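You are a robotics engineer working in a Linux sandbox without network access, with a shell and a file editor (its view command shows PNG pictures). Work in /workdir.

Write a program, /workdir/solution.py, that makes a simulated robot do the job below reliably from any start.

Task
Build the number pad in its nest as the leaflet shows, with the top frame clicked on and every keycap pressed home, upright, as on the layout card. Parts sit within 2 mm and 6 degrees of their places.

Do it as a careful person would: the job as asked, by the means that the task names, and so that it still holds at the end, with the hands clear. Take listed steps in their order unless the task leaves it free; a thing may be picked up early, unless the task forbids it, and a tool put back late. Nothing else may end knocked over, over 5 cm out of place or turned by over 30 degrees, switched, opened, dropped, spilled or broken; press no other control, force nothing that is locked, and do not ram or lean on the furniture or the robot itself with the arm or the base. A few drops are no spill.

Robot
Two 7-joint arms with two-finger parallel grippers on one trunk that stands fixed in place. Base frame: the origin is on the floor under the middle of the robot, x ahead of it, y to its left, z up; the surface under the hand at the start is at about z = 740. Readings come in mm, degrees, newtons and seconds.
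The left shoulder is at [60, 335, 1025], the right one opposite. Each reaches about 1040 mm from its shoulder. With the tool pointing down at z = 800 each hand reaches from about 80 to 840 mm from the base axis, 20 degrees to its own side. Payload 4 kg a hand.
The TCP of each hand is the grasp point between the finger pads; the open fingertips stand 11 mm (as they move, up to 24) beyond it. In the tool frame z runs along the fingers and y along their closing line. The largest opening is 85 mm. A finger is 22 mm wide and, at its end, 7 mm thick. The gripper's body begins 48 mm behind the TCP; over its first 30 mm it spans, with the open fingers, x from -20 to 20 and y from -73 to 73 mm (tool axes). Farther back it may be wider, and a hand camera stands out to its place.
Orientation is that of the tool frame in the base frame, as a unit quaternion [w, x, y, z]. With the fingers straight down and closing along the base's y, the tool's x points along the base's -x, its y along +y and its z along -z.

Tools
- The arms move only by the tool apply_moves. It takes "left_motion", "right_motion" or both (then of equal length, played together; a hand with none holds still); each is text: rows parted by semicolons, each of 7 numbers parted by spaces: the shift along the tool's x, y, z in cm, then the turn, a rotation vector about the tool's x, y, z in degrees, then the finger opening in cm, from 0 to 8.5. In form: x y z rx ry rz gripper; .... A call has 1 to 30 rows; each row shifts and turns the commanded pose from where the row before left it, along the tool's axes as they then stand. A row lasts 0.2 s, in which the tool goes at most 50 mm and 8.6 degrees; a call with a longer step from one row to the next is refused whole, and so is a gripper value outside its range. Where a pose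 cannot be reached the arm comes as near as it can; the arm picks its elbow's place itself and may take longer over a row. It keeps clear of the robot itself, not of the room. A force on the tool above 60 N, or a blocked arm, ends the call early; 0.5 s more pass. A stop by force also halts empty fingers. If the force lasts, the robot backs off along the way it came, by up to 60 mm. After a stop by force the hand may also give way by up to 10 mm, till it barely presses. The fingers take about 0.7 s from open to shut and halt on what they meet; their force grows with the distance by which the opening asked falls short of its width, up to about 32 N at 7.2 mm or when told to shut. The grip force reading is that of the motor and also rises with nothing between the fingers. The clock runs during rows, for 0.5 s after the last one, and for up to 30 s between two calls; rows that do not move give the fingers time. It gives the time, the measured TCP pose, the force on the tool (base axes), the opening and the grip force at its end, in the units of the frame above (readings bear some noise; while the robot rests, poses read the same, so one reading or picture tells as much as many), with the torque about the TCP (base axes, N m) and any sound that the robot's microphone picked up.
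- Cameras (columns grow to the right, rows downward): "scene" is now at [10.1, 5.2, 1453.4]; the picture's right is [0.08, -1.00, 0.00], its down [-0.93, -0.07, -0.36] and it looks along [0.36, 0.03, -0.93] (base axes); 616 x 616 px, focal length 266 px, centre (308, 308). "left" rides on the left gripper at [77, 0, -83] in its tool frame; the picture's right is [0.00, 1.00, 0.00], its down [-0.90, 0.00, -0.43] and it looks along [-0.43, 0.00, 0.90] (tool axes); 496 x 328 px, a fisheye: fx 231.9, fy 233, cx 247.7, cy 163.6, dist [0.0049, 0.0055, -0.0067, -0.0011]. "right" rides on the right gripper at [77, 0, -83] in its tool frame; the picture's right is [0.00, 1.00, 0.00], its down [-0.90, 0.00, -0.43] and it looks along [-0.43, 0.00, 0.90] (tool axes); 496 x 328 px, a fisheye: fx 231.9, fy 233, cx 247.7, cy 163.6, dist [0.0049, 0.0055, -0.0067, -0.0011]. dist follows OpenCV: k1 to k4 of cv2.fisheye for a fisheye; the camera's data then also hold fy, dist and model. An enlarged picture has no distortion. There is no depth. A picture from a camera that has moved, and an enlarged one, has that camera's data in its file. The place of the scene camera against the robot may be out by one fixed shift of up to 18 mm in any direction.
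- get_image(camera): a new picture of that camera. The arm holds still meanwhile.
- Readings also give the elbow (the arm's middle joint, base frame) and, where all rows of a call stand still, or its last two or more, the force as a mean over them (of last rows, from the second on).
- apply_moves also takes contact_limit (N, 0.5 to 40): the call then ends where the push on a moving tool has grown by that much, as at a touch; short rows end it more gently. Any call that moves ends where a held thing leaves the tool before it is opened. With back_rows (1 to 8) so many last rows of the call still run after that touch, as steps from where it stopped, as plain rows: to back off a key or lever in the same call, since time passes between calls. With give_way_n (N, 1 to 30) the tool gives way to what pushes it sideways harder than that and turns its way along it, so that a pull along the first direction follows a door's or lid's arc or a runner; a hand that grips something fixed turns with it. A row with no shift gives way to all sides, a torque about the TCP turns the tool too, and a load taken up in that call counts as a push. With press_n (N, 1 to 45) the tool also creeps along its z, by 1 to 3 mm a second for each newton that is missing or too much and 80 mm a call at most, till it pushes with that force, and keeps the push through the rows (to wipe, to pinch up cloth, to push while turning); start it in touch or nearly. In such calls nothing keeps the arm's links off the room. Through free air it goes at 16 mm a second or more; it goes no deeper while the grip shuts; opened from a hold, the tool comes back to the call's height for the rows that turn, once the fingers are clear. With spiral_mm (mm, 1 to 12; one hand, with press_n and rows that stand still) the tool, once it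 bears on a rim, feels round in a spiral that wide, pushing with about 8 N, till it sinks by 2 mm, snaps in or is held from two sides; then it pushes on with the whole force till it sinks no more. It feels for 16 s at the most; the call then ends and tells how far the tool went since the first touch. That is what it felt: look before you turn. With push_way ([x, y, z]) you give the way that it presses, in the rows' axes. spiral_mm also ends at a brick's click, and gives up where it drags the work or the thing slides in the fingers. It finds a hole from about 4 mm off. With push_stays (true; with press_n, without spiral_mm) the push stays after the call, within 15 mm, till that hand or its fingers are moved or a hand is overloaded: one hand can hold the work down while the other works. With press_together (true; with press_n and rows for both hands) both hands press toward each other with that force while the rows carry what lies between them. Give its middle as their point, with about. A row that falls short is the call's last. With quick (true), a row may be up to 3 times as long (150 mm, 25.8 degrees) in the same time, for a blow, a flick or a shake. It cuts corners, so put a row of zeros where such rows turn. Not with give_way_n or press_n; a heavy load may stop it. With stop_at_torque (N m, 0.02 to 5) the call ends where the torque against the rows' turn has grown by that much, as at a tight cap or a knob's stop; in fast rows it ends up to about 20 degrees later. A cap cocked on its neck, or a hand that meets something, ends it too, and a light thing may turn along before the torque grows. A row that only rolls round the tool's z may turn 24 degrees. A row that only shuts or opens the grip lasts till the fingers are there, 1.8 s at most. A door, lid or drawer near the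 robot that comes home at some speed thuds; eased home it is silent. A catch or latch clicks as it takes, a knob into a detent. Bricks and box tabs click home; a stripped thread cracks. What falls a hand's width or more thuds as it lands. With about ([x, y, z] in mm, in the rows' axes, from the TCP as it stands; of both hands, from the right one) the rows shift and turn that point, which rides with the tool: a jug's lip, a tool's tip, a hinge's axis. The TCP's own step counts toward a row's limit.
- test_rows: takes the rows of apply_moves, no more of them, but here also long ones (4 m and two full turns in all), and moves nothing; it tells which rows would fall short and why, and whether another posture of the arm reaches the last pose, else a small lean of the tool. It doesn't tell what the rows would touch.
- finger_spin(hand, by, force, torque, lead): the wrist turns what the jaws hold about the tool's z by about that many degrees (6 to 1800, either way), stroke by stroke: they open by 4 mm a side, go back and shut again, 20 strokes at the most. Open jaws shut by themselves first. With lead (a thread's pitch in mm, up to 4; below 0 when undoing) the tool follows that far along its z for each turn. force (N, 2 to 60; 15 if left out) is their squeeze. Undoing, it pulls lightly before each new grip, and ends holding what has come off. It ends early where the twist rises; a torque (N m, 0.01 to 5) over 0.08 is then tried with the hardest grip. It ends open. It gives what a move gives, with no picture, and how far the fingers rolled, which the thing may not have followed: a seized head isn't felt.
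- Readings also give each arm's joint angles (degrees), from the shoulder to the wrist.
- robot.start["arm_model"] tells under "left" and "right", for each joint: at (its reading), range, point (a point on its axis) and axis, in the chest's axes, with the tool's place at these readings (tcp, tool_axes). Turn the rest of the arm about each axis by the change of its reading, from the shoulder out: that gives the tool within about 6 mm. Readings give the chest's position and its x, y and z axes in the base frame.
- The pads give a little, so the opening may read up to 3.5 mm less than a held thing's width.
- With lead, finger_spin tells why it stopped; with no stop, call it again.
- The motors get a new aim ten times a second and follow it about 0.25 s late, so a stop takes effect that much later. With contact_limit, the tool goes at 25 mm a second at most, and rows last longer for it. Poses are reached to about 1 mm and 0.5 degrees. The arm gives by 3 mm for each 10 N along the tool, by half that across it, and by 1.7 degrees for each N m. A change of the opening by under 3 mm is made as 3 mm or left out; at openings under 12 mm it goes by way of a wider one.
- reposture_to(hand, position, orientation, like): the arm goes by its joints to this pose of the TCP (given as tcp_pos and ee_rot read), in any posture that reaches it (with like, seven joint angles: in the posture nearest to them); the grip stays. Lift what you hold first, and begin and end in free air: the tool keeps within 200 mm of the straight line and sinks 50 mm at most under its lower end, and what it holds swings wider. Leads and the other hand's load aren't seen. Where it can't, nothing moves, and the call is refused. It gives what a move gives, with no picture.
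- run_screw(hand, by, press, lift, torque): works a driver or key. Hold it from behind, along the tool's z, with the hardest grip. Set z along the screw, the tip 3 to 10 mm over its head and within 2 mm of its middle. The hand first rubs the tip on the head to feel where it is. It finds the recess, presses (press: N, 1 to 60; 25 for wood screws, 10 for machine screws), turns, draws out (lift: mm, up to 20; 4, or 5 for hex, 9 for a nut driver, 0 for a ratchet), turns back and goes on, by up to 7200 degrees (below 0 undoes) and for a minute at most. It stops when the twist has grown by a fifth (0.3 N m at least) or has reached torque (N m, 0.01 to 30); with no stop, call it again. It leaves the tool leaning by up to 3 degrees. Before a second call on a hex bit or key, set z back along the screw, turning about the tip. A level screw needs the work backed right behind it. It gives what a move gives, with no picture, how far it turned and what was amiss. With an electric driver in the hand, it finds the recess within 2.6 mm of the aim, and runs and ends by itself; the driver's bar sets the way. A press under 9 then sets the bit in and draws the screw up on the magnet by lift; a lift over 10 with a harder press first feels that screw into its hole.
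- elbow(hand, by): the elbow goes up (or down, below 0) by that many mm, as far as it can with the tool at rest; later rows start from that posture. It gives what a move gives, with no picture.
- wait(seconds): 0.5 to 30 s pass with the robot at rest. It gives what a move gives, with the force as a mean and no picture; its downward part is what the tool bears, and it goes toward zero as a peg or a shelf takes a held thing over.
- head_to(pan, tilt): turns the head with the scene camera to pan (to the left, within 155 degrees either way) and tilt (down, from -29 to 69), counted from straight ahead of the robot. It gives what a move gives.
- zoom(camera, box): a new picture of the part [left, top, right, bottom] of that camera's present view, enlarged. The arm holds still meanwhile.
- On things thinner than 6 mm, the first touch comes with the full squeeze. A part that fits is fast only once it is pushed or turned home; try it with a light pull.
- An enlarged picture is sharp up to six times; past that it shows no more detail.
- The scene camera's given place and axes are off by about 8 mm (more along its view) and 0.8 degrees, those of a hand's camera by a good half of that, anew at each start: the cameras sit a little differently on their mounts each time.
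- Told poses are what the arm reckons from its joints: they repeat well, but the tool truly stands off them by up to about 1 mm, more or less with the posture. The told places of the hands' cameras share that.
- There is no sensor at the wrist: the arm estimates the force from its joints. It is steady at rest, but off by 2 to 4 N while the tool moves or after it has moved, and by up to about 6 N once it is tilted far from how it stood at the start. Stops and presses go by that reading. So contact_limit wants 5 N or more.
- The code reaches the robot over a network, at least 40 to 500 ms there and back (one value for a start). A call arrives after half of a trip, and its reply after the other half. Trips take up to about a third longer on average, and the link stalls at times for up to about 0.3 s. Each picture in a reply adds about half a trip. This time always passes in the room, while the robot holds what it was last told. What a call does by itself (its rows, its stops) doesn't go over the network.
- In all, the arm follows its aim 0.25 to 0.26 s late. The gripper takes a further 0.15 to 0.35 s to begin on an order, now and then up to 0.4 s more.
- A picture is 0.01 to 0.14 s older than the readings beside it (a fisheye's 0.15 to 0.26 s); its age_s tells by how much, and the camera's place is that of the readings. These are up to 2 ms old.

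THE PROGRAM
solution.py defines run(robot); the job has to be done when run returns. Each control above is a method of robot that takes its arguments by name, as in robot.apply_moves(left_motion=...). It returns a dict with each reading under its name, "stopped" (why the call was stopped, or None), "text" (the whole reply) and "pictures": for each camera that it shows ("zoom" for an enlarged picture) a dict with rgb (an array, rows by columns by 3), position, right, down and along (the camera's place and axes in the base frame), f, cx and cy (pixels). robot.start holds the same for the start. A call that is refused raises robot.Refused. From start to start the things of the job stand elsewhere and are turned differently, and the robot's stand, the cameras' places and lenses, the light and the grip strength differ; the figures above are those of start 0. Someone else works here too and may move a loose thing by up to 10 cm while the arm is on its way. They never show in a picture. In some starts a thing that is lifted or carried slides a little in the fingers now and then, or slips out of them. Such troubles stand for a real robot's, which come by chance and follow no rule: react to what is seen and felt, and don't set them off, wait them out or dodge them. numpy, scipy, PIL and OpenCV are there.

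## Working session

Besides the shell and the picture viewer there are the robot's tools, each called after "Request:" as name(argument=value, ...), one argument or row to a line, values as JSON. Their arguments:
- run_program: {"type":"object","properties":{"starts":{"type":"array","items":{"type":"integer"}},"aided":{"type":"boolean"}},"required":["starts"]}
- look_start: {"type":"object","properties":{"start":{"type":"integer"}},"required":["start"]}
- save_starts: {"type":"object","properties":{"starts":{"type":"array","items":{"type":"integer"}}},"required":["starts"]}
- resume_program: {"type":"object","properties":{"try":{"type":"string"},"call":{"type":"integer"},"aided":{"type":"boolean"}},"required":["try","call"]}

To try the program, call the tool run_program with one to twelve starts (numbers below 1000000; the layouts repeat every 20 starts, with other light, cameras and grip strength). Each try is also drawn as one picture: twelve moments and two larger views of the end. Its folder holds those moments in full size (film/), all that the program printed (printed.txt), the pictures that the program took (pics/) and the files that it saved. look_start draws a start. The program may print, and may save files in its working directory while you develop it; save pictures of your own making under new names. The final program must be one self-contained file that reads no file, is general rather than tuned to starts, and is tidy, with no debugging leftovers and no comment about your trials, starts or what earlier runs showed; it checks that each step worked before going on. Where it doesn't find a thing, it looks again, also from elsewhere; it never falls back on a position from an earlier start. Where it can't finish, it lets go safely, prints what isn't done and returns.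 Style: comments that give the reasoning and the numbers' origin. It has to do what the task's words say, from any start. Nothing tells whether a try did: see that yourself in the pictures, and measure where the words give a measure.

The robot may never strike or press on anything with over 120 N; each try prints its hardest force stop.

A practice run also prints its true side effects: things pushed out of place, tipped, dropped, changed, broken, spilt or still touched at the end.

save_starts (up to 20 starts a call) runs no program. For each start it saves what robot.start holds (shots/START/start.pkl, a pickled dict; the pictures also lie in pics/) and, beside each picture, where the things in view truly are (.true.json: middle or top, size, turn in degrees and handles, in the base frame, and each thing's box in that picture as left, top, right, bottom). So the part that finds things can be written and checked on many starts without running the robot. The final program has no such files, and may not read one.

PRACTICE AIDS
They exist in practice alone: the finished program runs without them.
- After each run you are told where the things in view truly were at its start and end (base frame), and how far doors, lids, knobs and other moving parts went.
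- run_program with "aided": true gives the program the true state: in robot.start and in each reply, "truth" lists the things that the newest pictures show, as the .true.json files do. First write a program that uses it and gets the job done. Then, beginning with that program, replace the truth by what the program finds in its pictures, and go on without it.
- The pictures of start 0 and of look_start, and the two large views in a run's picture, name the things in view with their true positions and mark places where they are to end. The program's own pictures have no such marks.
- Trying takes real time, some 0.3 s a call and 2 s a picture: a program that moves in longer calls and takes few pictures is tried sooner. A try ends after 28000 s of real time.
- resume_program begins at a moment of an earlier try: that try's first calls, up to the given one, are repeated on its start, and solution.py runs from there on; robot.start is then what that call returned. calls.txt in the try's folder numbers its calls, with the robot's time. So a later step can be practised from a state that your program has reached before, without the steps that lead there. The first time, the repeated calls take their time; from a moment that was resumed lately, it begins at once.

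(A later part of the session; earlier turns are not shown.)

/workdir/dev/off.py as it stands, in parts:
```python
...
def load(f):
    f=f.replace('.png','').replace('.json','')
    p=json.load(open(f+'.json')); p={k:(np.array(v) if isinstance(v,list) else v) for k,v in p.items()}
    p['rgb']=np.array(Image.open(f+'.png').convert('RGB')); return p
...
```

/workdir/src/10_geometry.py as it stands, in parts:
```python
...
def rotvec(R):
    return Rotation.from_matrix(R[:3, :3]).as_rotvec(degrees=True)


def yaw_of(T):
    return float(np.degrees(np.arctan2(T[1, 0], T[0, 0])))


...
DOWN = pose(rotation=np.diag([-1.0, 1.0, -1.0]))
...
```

```bash
cd /workdir && ls && cat src/10_geometry.py src/20_arm.py
```

```text
dev
mont.py
pics
runs
shots
solution.py
src
start0


# ------------------------------------------------------------------ geometry
# Poses are 4 x 4 matrices in the base frame, in mm; angles are in degrees.

def pose(position=(0, 0, 0), rotation=np.eye(3)):
    T = np.eye(4)
    T[:3, :3], T[:3, 3] = rotation, position
    return T


def turn(axis, angle):
    """Rotation matrix about 'x', 'y' or 'z'."""
    return Rotation.from_euler(axis, angle, degrees=True).as_matrix()


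def flat(x, y, z, yaw=0.0):
    return pose((x, y, z), turn('z', yaw))


def nudge(step):
    """The pose of a shift (mm) and a rotation vector (degrees), six numbers."""
    return pose(step[:3], Rotation.from_rotvec(step[3:], degrees=True).as_matrix())


def apply(T, points):
    return np.asarray(points, float) @ T[:3, :3].T + T[:3, 3]


def raised(T, height):
    return pose((0, 0, height)) @ T


def rotvec(R):
    return Rotation.from_matrix(R[:3, :3]).as_rotvec(degrees=True)


def yaw_of(T):
    return float(np.degrees(np.arctan2(T[1, 0], T[0, 0])))


def tilt_of(T):
    return float(np.degrees(np.arccos(np.clip(T[2, 2], -1, 1))))


def wrap(angle, period=360.0):
    return (angle + period / 2) % period - period / 2


def apart(A, B):
    """Horizontal distance between two poses."""
    return float(np.linalg.norm(A[:2, 3] - B[:2, 3]))


# Fingers straight down, closing along y, the hand camera on the -x side.
DOWN = pose(rotation=np.diag([-1.0, 1.0, -1.0]))


def tip_reach(opening):
    """How far the fingertips stand beyond the TCP: they swing on an arc."""
    return float(np.interp(opening, [0, 18, 30, 45, 57, 70, 85], [23.7, 24, 23.5, 21.8, 19.5, 16.1, 11]))


def tool_at(tips, opening):
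    """Tool pose that puts the fingertips at the origin of `tips`, pointing along its -z."""
    return tips @ pose((0, 0, tip_reach(opening))) @ DOWN


# ---------------------------------------------------------------------- arms

class Arm:
    """One arm: its readings, a joint model to plan with, and its moves."""

    ROW_MM, ROW_DEG = 48.0, 8.3      # just under the longest row allowed
    JOINT_MARGIN = np.array([8, 8, 8, 8, 8, 6, 12])

    def __init__(self, robot, side, readings):
        self.robot, self.side, self.readings = robot, side, readings
        self.model = {k: np.array(v) for k, v in robot.start['arm_model'][side].items()}
        self.chest = pose(readings['chest position'], np.array(readings['chest axes']).T)
        self.grip = min(85.0, self.opening)
        self.camera_error = np.eye(4)

    @property
    def tool(self):
        w, x, y, z = self.readings[self.side + '_ee_rot']
        return pose(self.readings[self.side + '_tcp_pos'], Rotation.from_quat([x, y, z, w]).as_matrix())

    @property
    def opening(self):
        return self.readings[self.side + '_opening']

    @property
    def joints(self):
        return np.array(self.readings[self.side + '_joint angles'], float)

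    def forward(self, q):
        """Tool pose, Jacobian (mm and radians) and elbow place at these joint angles."""
        T, points, axes = self.chest, [], []
        spins = Rotation.from_rotvec(self.model['axis'] * (q - self.model['at'])[:, None], degrees=True)
        for point, axis, R in zip(self.model['point'], self.model['axis'], spins.as_matrix()):
            points.append(apply(T, point))
            axes.append(T[:3, :3] @ axis)
            T = T @ pose(point - R @ point, R)
        T = T @ pose(self.model['tcp'], self.model['tool_axes'].T)
        return T, np.hstack([np.cross(axes, T[:3, 3] - np.array(points)), axes]).T, points[3]

    @staticmethod
    def between(A, B, extra_turns=0, row_mm=ROW_MM):
        """Poses, a row apart, from A to B; the roll may go the long way round."""
        relative = Rotation.from_matrix(A[:3, :3].T @ B[:3, :3])
        quat = relative.as_quat()
        roll = wrap(np.degrees(2 * np.arctan2(quat[2], quat[3])))
        lean = rotvec(relative.as_matrix() @ turn('z', -roll))
        roll += 360 * extra_turns
        shift = B[:3, 3] - A[:3, 3]
        rows = max(np.linalg.norm(shift) / row_mm, np.hypot(np.linalg.norm(lean), roll) / Arm.ROW_DEG)
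        # Long moves start and end on a half step, which lets the arm settle sooner.
        steps = np.ones(int(rows) + 1) if rows < 1.5 else np.r_[0.5, np.ones(int(rows)), 0.5]
        return [pose(A[:3, 3] + s * shift, A[:3, :3] @ nudge(np.r_[0, 0, 0, s * lean])[:3, :3] @ turn('z', s * roll))
                for s in np.cumsum(steps) / steps.sum()]

    def follow(self, q, path):
        """Joint angles after the path, or None if it nears a joint's end or drops the elbow."""
        low, high = (self.model['range'] + self.JOINT_MARGIN[:, None] * [1, -1]).T
        low, high = np.minimum(low, q), np.maximum(high, q)
        weight = np.array([1, 1, 1, 300, 300, 300.0])
        for goal in path:
            for _ in range(8):
                T, J, elbow = self.forward(q)
                miss = weight * np.r_[goal[:3, 3] - T[:3, 3], np.radians(rotvec(goal[:3, :3] @ T[:3, :3].T))]
                if np.linalg.norm(miss) < 1:
                    break
                J = J * weight[:, None]
                q = np.clip(q + np.degrees(J.T @ np.linalg.solve(J @ J.T + 100 * np.eye(6), miss)), low, high)
            else:
                return None
            if elbow[2] < TABLE_Z + 250:
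                return None
        return q

    def route(self, q, A, B):
        """(extra turns, joint angles at the end, rows) of the shortest way from A to B, or None."""
        ways = sorted(((self.between(A, B, turns), turns) for turns in (0, -1, 1)), key=lambda w: len(w[0]))
        for path, turns in ways[:2]:
            end = self.follow(q, path[1::2] + path[-1:])
            if end is not None:
                return turns, end, len(path)
        return None

    def move(self, goal=None, grip=None, row_mm=ROW_MM, still=0, **options):
        """Go straight to `goal`, then stand for `still` rows. Returns the reply.

        Rows count from the measured pose, so that one move's error is taken out by the next.
        """
        self.grip = self.grip if grip is None else grip
        path, here = [], self.tool
        if goal is not None:
            way = self.route(self.joints, here, goal)
            path = self.between(here, goal, way[0] if way else 0, row_mm)
        steps = [np.linalg.inv(A) @ B for A, B in zip([here] + path, path)] + [np.eye(4)] * still
        rows = [' '.join('%.4f' % v for v in (*S[:3, 3] / 10, *rotvec(S), self.grip / 10)) for S in steps]
        for first in range(0, len(rows), 30):
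            reply = self.robot.apply_moves(**{self.side + '_motion': ';'.join(rows[first:first + 30])}, **options)
            self.readings.update(reply)
            if reply['stopped']:
                break
        return reply
```

```bash
cd /workdir && cat dev/e6.py && cat dev/off.py dev/head.py && ls runs runs/010_start10
```

```text
def proj(p,X):
    d=np.asarray(X,float)-p['position']
    x,y,z=d@p['right'],d@p['down'],d@p['along']
    if p.get('model')=='fisheye':
        r=np.hypot(x,y); th=np.arctan2(r,z); k=p['dist']
        t=th*(1+k[0]*th**2+k[1]*th**4+k[2]*th**6+k[3]*th**8)
        return np.array([p['cx']+p['f']*t*x/r,p['cy']+p['fy']*t*y/r])
    return np.array([p['cx']+p['f']*x/z,p['cy']+p['f']*y/z])
def run(robot):
    rd=dict(robot.start); A={h:Arm(robot,h,rd) for h in('left','right')}
    truth={t['name']:t for t in robot.start['truth']}; shots=[]; moves=[]
    mount={h:np.linalg.inv(A[h].tool)@pose(p['position'],np.array([p['right'],p['down'],p['along']]).T) for h,p in robot.start['pictures'].items() if h!='scene'}
    def zoom(cam,X,half,tag):
        p=dict(robot.start['pictures'][cam])
        if cam!='scene':
            C=A[cam].tool@mount[cam]; p.update(position=C[:3,3],right=C[:3,0],down=C[:3,1],along=C[:3,2])
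        c=np.clip(proj(p,X),half,np.array(p['rgb'].shape[1::-1])-half)
        r=robot.zoom(camera=cam,box=[int(c[0]-half),int(c[1]-half),int(c[0]+half),int(c[1]+half)])
        truth.update({t['name']:t for t in r['truth']})
        shots.append(dict(tag=tag,cam=cam,pic=r['pictures']['zoom'],tool=A[cam].tool if cam in A else None,opening=A[cam].opening if cam in A else None,truth=dict(truth)))
    def mv(h,goal,**k):
        a=A[h]; q=a.joints; T=a.tool; way=a.route(q,T,goal)
        if way is None: moves.append((h,q,T,goal,None,None,None,None)); return False
        r=a.move(goal,**k); moves.append((h,q,T,goal,way,a.joints,a.tool,r['text'])); return True
    p=robot.start['pictures']['scene']; im=p['rgb'].astype(float)
    u,v=np.meshgrid(np.arange(300,700,3.),np.arange(-250,250,3.)); X=np.stack([u,v,u*0+748],-1).reshape(-1,3)
    q=np.array([proj(p,x) for x in X]).round().astype(int).clip(0,615); c=im[q[:,1],q[:,0]]
    m=((c[:,0]>1.4*c[:,1])&(c[:,0]>1.4*c[:,2])).reshape(u.shape).astype(np.uint8)
    n,lab,stt,cen=cv2.connectedComponentsWithStats(cv2.dilate(m,np.ones((3,3)))); k=1+stt[1:,4].argmax()
    N=np.array([u[lab==k].mean(),v[lab==k].mean(),748])
    mv('left',flat(330,430,1000,45)@DOWN); mv('right',flat(330,-430,1000,-45)@DOWN)
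    for dx in(-120,100):
        for dy in(-350,-100,150): zoom('scene',N+[dx,dy,0],52,'tile')
    for dy in(-230,230): zoom('scene',N+[0,dy,0],103,'wide')
    zoom('scene',N+[270,-260,130],70,'card')
    for h,s in(('left',1),('right',-1)):
        for yaw in(0,90,180):
            if mv(h,flat(N[0],N[1],855,s*yaw)@pose((25,0,0))@DOWN,still=2,grip=85 if yaw<180 else 30): zoom(h,N,105,'nest')
        if mv(h,tool_at(flat(N[0],N[1],775,s*90),0),grip=0):
            A[h].move(raised(A[h].tool,-30),row_mm=3,contact_limit=6); shots.append(dict(tag='touch',cam=h,tool=A[h].tool))
            A[h].move(raised(A[h].tool,70),grip=60)
        if h=='left':
            for nm in('blue dome sheet','green membrane','top frame'):
                t=truth[nm]; c=np.array(t['centre'])
                if mv(h,flat(c[0],c[1],830,t['yaw']+90)@DOWN,grip=75,still=2): zoom(h,c,115,nm)
        caps=[k for k in truth if k.endswith('keycap') and (truth[k]['centre'][1]>N[1]+30)==(h=='left')]
        caps=[k for k in caps if truth[k]['tilt']>5 or truth[k]['centre'][2]>751 or k[0] in 'de' and k[1]!='i']+caps[:1]
        for nm in caps:
            t=truth[nm]; c=np.array(t['centre'])
            for yaw in([0,s*90] if t['tilt']>5 else [s*((s*t['yaw'])%90)]):
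                if mv(h,flat(c[0],c[1],825,yaw)@DOWN,grip=40,still=2): zoom(h,c,70,nm)
        mv(h,flat(330,s*430,950,s*45)@DOWN)
    pickle.dump(dict(shots=shots,moves=moves,N=N,mount=mount,start=robot.start),open('data.pkl','wb'))
import numpy as np, json, cv2, glob
from PIL import Image
from scipy.spatial.transform import Rotation as Rot
np.set_printoptions(precision=2,suppress=True,linewidth=200)
def load(f):
    f=f.replace('.png','').replace('.json','')
    p=json.load(open(f+'.json')); p={k:(np.array(v) if isinstance(v,list) else v) for k,v in p.items()}
    p['rgb']=np.array(Image.open(f+'.png').convert('RGB')); return p
def proj(p,X):
    d=np.asarray(X,float)-p['position']
    x,y,z=d@p['right'],d@p['down'],d@p['along']
    if p.get('model')=='fisheye':
        r=np.hypot(x,y); th=np.arctan2(r,z); k=p['dist']
        t=th*(1+k[0]*th**2+k[1]*th**4+k[2]*th**6+k[3]*th**8)
        return np.stack([p['cx']+p['f']*t*x/r,p['cy']+p['fy']*t*y/r],-1)
    return np.stack([p['cx']+p['f']*x/z,p['cy']+p['f']*y/z],-1)
def rect(p,c,z,hu,hv,res,yaw=0,grid=10,gamma=1):
    u=np.arange(hu,-hu,-res); v=np.arange(hv,-hv,-res)
    U,V=np.meshgrid(u,v,indexing='ij'); a=np.radians(yaw)
    X=np.stack([c[0]+U*np.cos(a)-V*np.sin(a),c[1]+U*np.sin(a)+V*np.cos(a),U*0+z],-1)
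    q=proj(p,X).astype(np.float32)
    im=cv2.remap(p['rgb'],q[...,0],q[...,1],cv2.INTER_CUBIC)
    im=(255*(im/255.)**gamma).astype(np.uint8)
    if grid:
        for t in np.arange(-200,200,grid):
            i=int(round((hu-t)/res)); j=int(round((hv-t)/res))
            if 0<=i<len(u): im[i,::4]=(255,255,0); cv2.putText(im,'%d'%t,(0,i),0,.4,(255,255,255))
            if 0<=j<len(v): im[::4,j]=(255,255,0); cv2.putText(im,'%d'%t,(j,10),0,.4,(255,255,255))
    return im
import cv2, pickle
import numpy as np
from scipy.spatial.transform import Rotation
TABLE_Z=740.
runs:
002_start0
003_start0
004_start0
005_start0
006_start0
007_start0
007_start20
008_start0
008_start11
008_start3
008_start6
009_start0
009_start20
009_start3
009_start7
010_start1
010_start10
010_start15
010_start16
010_start18
010_start19
010_start5
010_start8

runs/010_start10:
calls.txt
data.pkl
film
film.png
pics
printed.txt
solution.py
```

```bash
cd /workdir && cat > dev/a1.py <<'EOF'
exec(open('dev/head.py').read()); exec(open('src/10_geometry.py').read())
np.set_printoptions(precision=2,suppress=True,linewidth=200)
for s in (10,15,16,18,19,8,5,1):
    d=pickle.load(open(f'runs/010_start{s}/data.pkl','rb'))
    print('start',s,'N',d['N'])
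    for m in d['moves']:
        h,q,T,goal,way,q2,T2,text=m
        if way is None: print('  NOWAY',h,goal[:3,3],round(yaw_of(goal@DOWN)),'from',T[:3,3],round(yaw_of(T@DOWN)),q)
        else:
            e=np.linalg.inv(goal)@T2
            if np.linalg.norm(e[:3,3])>1.5 or np.abs(way[1]-q2).max()>25: print('  ',h,goal[:3,3],round(yaw_of(goal@DOWN)),'err',e[:3,3],rotvec(e),'dq',way[1]-q2)
    for sh in d['shots']:
        if sh['tag']=='touch': print('  touch',sh['cam'],sh['tool'][:3,3])
print(d['shots'][0]['pic'].keys())
print(d['shots'][-1]['truth'])
EOF
python3 dev/a1.py
```

```text
start 10 N [491.79  24.1  748.  ]
  touch left [491.9  24.  779.6]
  touch right [492.2  25.3 778.7]
start 15 N [415.78 -26.44 748.  ]
   left [220.  96. 825.] 19 err [0.3  1.58 0.6 ] [-0.11 -0.02  0.24] dq [-13.21   3.93 -17.59  -0.6   15.03   4.06 -16.04]
  NOWAY left [330. 430. 950.] 45 from [219.2  97.4 824.4] 19 [ 37.6  22.7 -22.6 133.5  19.4  26.7  85.1]
   right [ 330. -430.  950.] -45 err [-0.14  0.57  1.6 ] [-0.21  0.09 -0.08] dq [-0.9   0.06 -1.44 -0.03  0.57  0.29 -0.94]
  touch left [415.2 -26.9 778.5]
  touch right [415.1 -26.6 778.7]
start 16 N [409.67 -83.   748.  ]
   left [434.67 -83.   855.  ] 0 err [-1.23  0.7   2.5 ] [-0.34  0.   -0.23] dq [-0.86  0.03 -1.68  0.33  1.05  0.21 -0.64]
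  NOWAY right [ 251. -271.  825.] -24 from [ 617.  -180.1  825. ] -84 [ -5.6  55.5 -42.6  74.3  38.4  64.1  55.2]
  touch left [409.9 -83.4 778.9]
  touch right [409.1 -83.2 778.5]
start 18 N [ 440.5  -111.85  748.  ]
  touch left [ 440.7 -112.2  779.2]
  touch right [ 441.1 -111.4  779.1]
start 19 N [426.5   30.24 748.  ]
   left [451.5   30.24 855.  ] 0 err [0.   0.76 1.3 ] [0.   0.11 0.11] dq [-1.17  0.68 -2.37  0.01  2.02  0.79 -1.79]
  NOWAY left [306. 357. 830.] 11 from [323.1 271.6 830.1] 11 [-20.2  24.9 -42.  134.7  33.7  31.  120.2]
   left [330. 430. 950.] 45 err [ 2.97  0.85 -0.7 ] [ 0.24 -0.27 -0.03] dq [17.36 -1.68 19.38 -0.1  -3.56 -0.03  3.9 ]
   right [ 326. -216.  825.] 0 err [-1.  -0.1  1.4] [-0.46 -0.23 -0.11] dq [ 0.79 -0.44  0.64 -0.2  -1.07  0.32  0.64]
   right [ 330. -430.  950.] -45 err [ 0.85  1.13 -1.1 ] [ 0.21 -0.09  0.03] dq [-1.82  0.53 -1.69  0.05  0.43 -0.23 -0.08]
  touch left [426.6  30.8 778.9]
  touch right [426.7  30.8 778.4]
start 8 N [480.   -33.35 748.  ]
   right [ 330. -430.  950.] -45 err [ 0.28 -0.    1.5 ] [-0.15 -0.06  0.03] dq [ 1.39 -2.19  3.3  -0.25 -2.7  -0.53  3.26]
  touch left [479.6 -33.1 779.2]
  touch right [479.6 -33.2 778.6]
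start 5 N [555.11  26.   748.  ]
   right [ 665. -321.  825.] -3 err [ 0.98 -0.35 -1.3 ] [-0.23 -0.11  0.09] dq [ 0.16  0.25 -0.1  -0.19  0.34  0.26 -0.14]
   right [669. -61. 825.] -10 err [-0.59  0.1   2.2 ] [ 0.21 -0.25 -0.13] dq [-0.31 -0.16 -0.66  0.2   0.29  0.19 -0.3 ]
  touch left [555.8  26.5 778.8]
  touch right [554.6  25.9 778.9]
start 1 N [391.34  80.26 748.  ]
  NOWAY left [288. 226. 825.] 60 from [390.5 389.3 829.6] 24 [-42.9  32.1 -44.5 123.8  37.4  37.9 128.3]
  NOWAY right [ 318. -302.  825.] -62 from [391.6  80.5 849.3] -90 [ 44.7  41.4 -10.7  85.1   8.9  54.5  31.9]
  touch left [391.2  79.2 778.6]
  touch right [391.6  80.2 778.9]
dict_keys(['position', 'right', 'down', 'along', 'f', 'cx', 'cy', 'age_s', 'rgb'])
{'green membrane': {'name': 'green membrane', 'centre': [425.0, 309.0, 757.0], 'size': [57.0, 94.0, 1.0], 'yaw': -66.0, 'tilt': 0, 'foot_top_z': [757.0, 758.0]}, 'blue dome sheet': {'name': 'blue dome sheet', 'centre': [461.0, 228.0, 759.0], 'size': [57.0, 94.0, 4.0], 'yaw': -66.0, 'tilt': 0, 'foot_top_z': [757.0, 761.0]}, 'top frame': {'name': 'top frame', 'centre': [390.0, 389.0, 761.0], 'size': [63.0, 100.0, 9.0], 'yaw': -66.0, 'tilt': 0, 'foot_top_z': [757.0, 766.0]}, 'seven keycap': {'name': 'seven keycap', 'centre': [310.0, 73.0, 749.0], 'size': [18.0, 18.0, 18.0], 'yaw': -122.0, 'tilt': 0, 'foot_top_z': [740.0, 757.0]}, 'eight keycap': {'name': 'eight keycap', 'centre': [497.0, -45.0, 749.0], 'size': [18.0, 18.0, 18.0], 'yaw': -29.0, 'tilt': 0, 'foot_top_z': [740.0, 757.0]}, 'nine keycap': {'name': 'nine keycap', 'centre': [288.0, 226.0, 749.0], 'size': [18.0, 18.0, 18.0], 'yaw': 60.0, 'tilt': 0, 'foot_top_z': [740.0, 757.0]}, 'four keycap': {'name': 'four keycap', 'centre': [448.0, -294.0, 749.0], 'size': [18.0, 18.0, 18.0], 'yaw': -67.0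, 'tilt': 0, 'foot_top_z': [740.0, 757.0]}, 'five keycap': {'name': 'five keycap', 'centre': [522.0, 5.0, 749.0], 'size': [18.0, 18.0, 18.0], 'yaw': 54.0, 'tilt': 0, 'foot_top_z': [740.0, 757.0]}, 'six keycap': {'name': 'six keycap', 'centre': [272.0, 132.0, 749.0], 'size': [18.0, 18.0, 18.0], 'yaw': 106.0, 'tilt': 0, 'foot_top_z': [740.0, 757.0]}, 'one keycap': {'name': 'one keycap', 'centre': [360.0, -23.0, 749.0], 'size': [18.0, 18.0, 18.0], 'yaw': -118.0, 'tilt': 0, 'foot_top_z': [740.0, 757.0]}, 'two keycap': {'name': 'two keycap', 'centre': [539.0, 93.0, 749.0], 'size': [18.0, 18.0, 18.0], 'yaw': 151.0, 'tilt': 0, 'foot_top_z': [740.0, 757.0]}, 'three keycap': {'name': 'three keycap', 'centre': [284.0, -70.0, 749.0], 'size': [18.0, 18.0, 18.0], 'yaw': 16.0, 'tilt': 0, 'foot_top_z': [740.0, 757.0]}, 'zero keycap': {'name': 'zero keycap', 'centre': [536.0, 44.0, 749.0], 'size': [18.0, 18.0, 18.0], 'yaw': 71.0, 'tilt': 0, 'foot_top_z': [740.0, 757.0]}, 'delete keycap': {'name': 'delete keycap', 'centre': [318.0, -302.0, 749.0], 'size': [18.0, 18.0, 18.0], 'yaw': -62.0, 'tilt': 0, 'foot_top_z': [740.0, 757.0]}, 'enter keycap': {'name': 'enter keycap', 'centre': [503.0, -260.0, 749.0], 'size': [18.0, 18.0, 18.0], 'yaw': -57.0, 'tilt': 0, 'foot_top_z': [740.0, 757.0]}, 'leaflet': {'name': 'leaflet', 'centre': [674.0, 167.0, 873.0], 'size': [420.0, 193.0, 265.0], 'yaw': -89.0, 'tilt': 0, 'foot_top_z': [740.0, 1005.0]}, 'yellow connector box': {'name': 'yellow connector box', 'centre': [290.0, -520.0, 748.0], 'size': [56.0, 30.0, 16.0], 'yaw': -87.0, 'tilt': 0, 'foot_top_z': [740.0, 756.0]}, 'bottom case': {'name': 'bottom case', 'centre': [410.0, 75.0, 758.0], 'size': [63.0, 100.0, 20.0], 'yaw': -90.0, 'tilt': 0, 'foot_top_z': [748.0, 768.0]}, 'parts rest': {'name': 'parts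 rest', 'centre': [425.0, 309.0, 748.0], 'size': [250.0, 100.0, 17.0], 'yaw': -66.0, 'tilt': 0, 'foot_top_z': [740.0, 757.0]}, 'keycap carrier': {'name': 'keycap carrier', 'centre': [410.0, -140.0, 745.0], 'size': [156.0, 120.0, 11.0], 'yaw': -90.0, 'tilt': 0, 'foot_top_z': [740.0, 751.0]}}
```

```bash
cd /workdir && cat > dev/a2.py <<'EOF'
import sys,pickle,numpy as np,cv2
from PIL import Image
out,cols,size=sys.argv[1],int(sys.argv[2]),int(sys.argv[3]); tag=sys.argv[4]; ims=[]
for s in sys.argv[5:]:
    d=pickle.load(open(f'runs/010_start{s}/data.pkl','rb'))
    for i,sh in enumerate(d['shots']):
        if 'pic' in sh and any(t in sh['tag'] for t in tag.split(',')):
            im=cv2.resize(sh['pic']['rgb'],(size,size),interpolation=cv2.INTER_AREA)
            cv2.putText(im,f"{s}:{i} {sh['tag'][:8]} {sh['cam'][0]}",(2,12),0,.45,(255,255,0)); ims.append(im)
while len(ims)%cols: ims.append(ims[0]*0)
Image.fromarray(np.vstack([np.hstack(ims[i:i+cols]) for i in range(0,len(ims),cols)])).save(out)
EOF
python3 dev/a2.py pics/a.png 3 496 nest 18; python3 dev/a2.py pics/b.png 3 500 tile 18
```

```text
(no output)
```

View /workdir/pics/a.png

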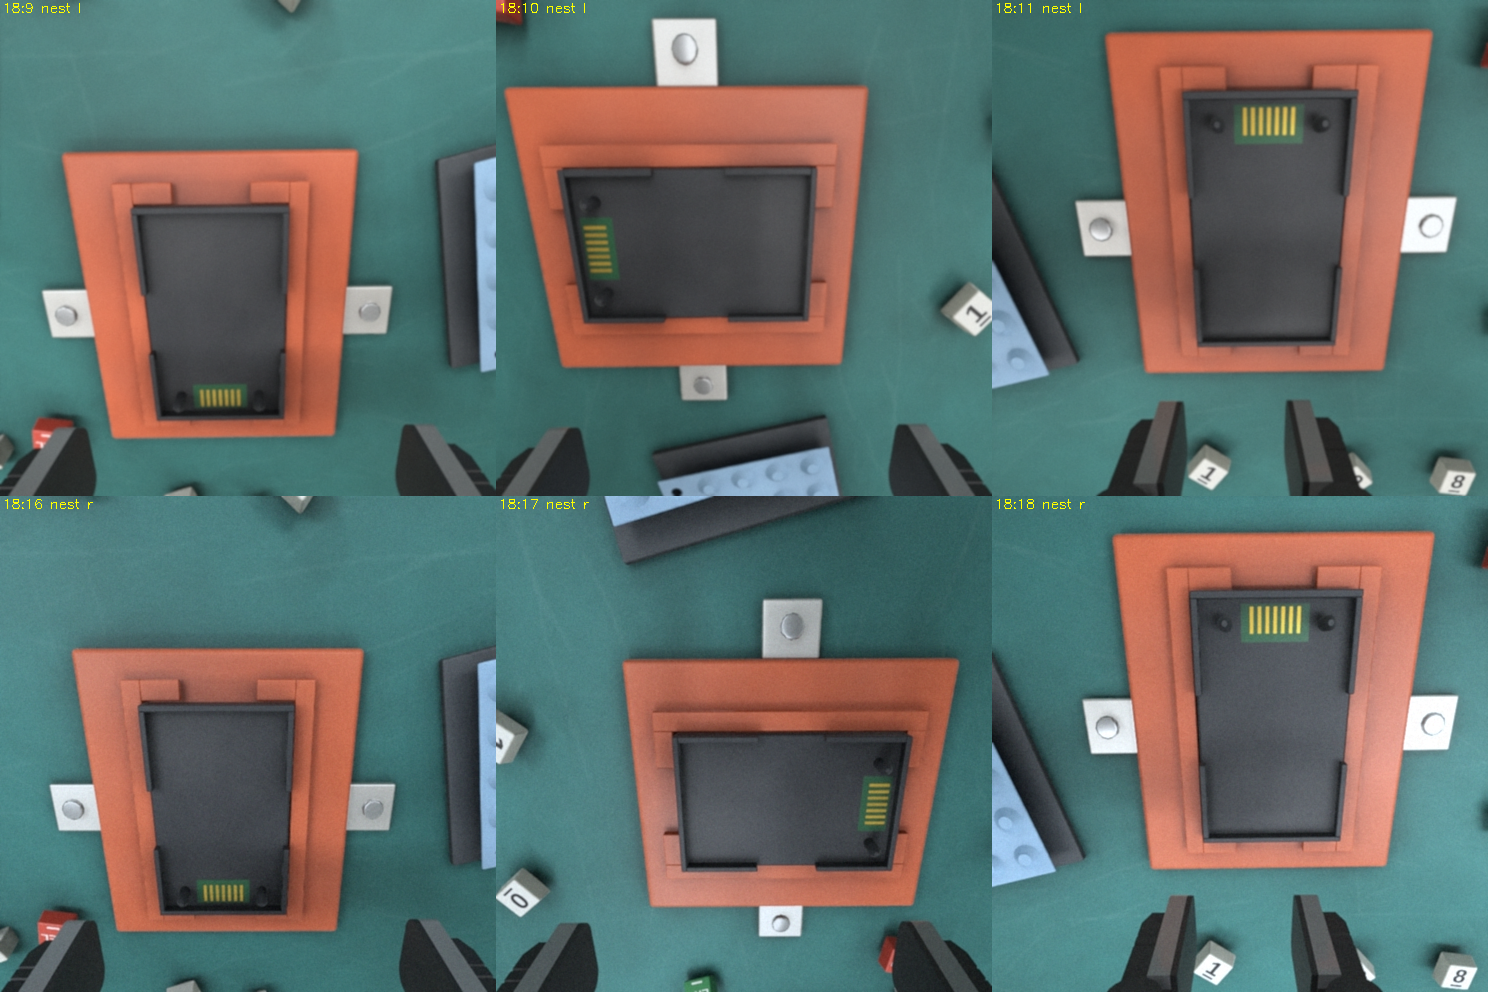

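View /workdir/pics/b.png

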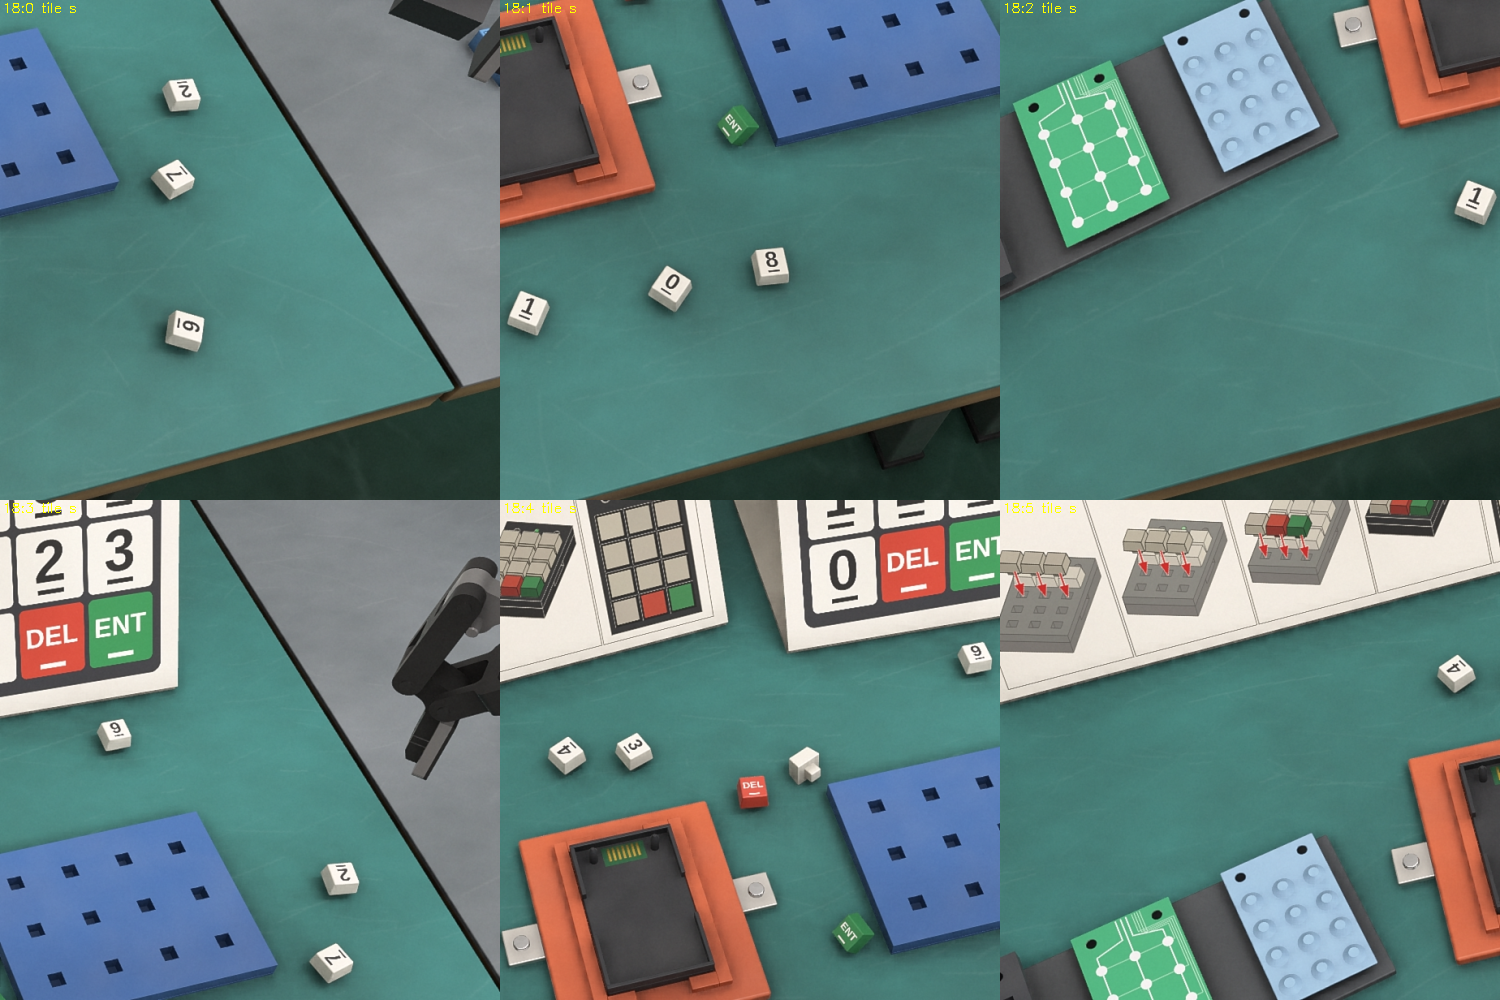

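```bash
cd /workdir && python3 dev/a2.py pics/a.png 6 260 keycap 10 15 16 18 19 8; python3 dev/a2.py pics/b.png 3 496 sheet,membrane,frame 18 5
```

```text
(no output)
```

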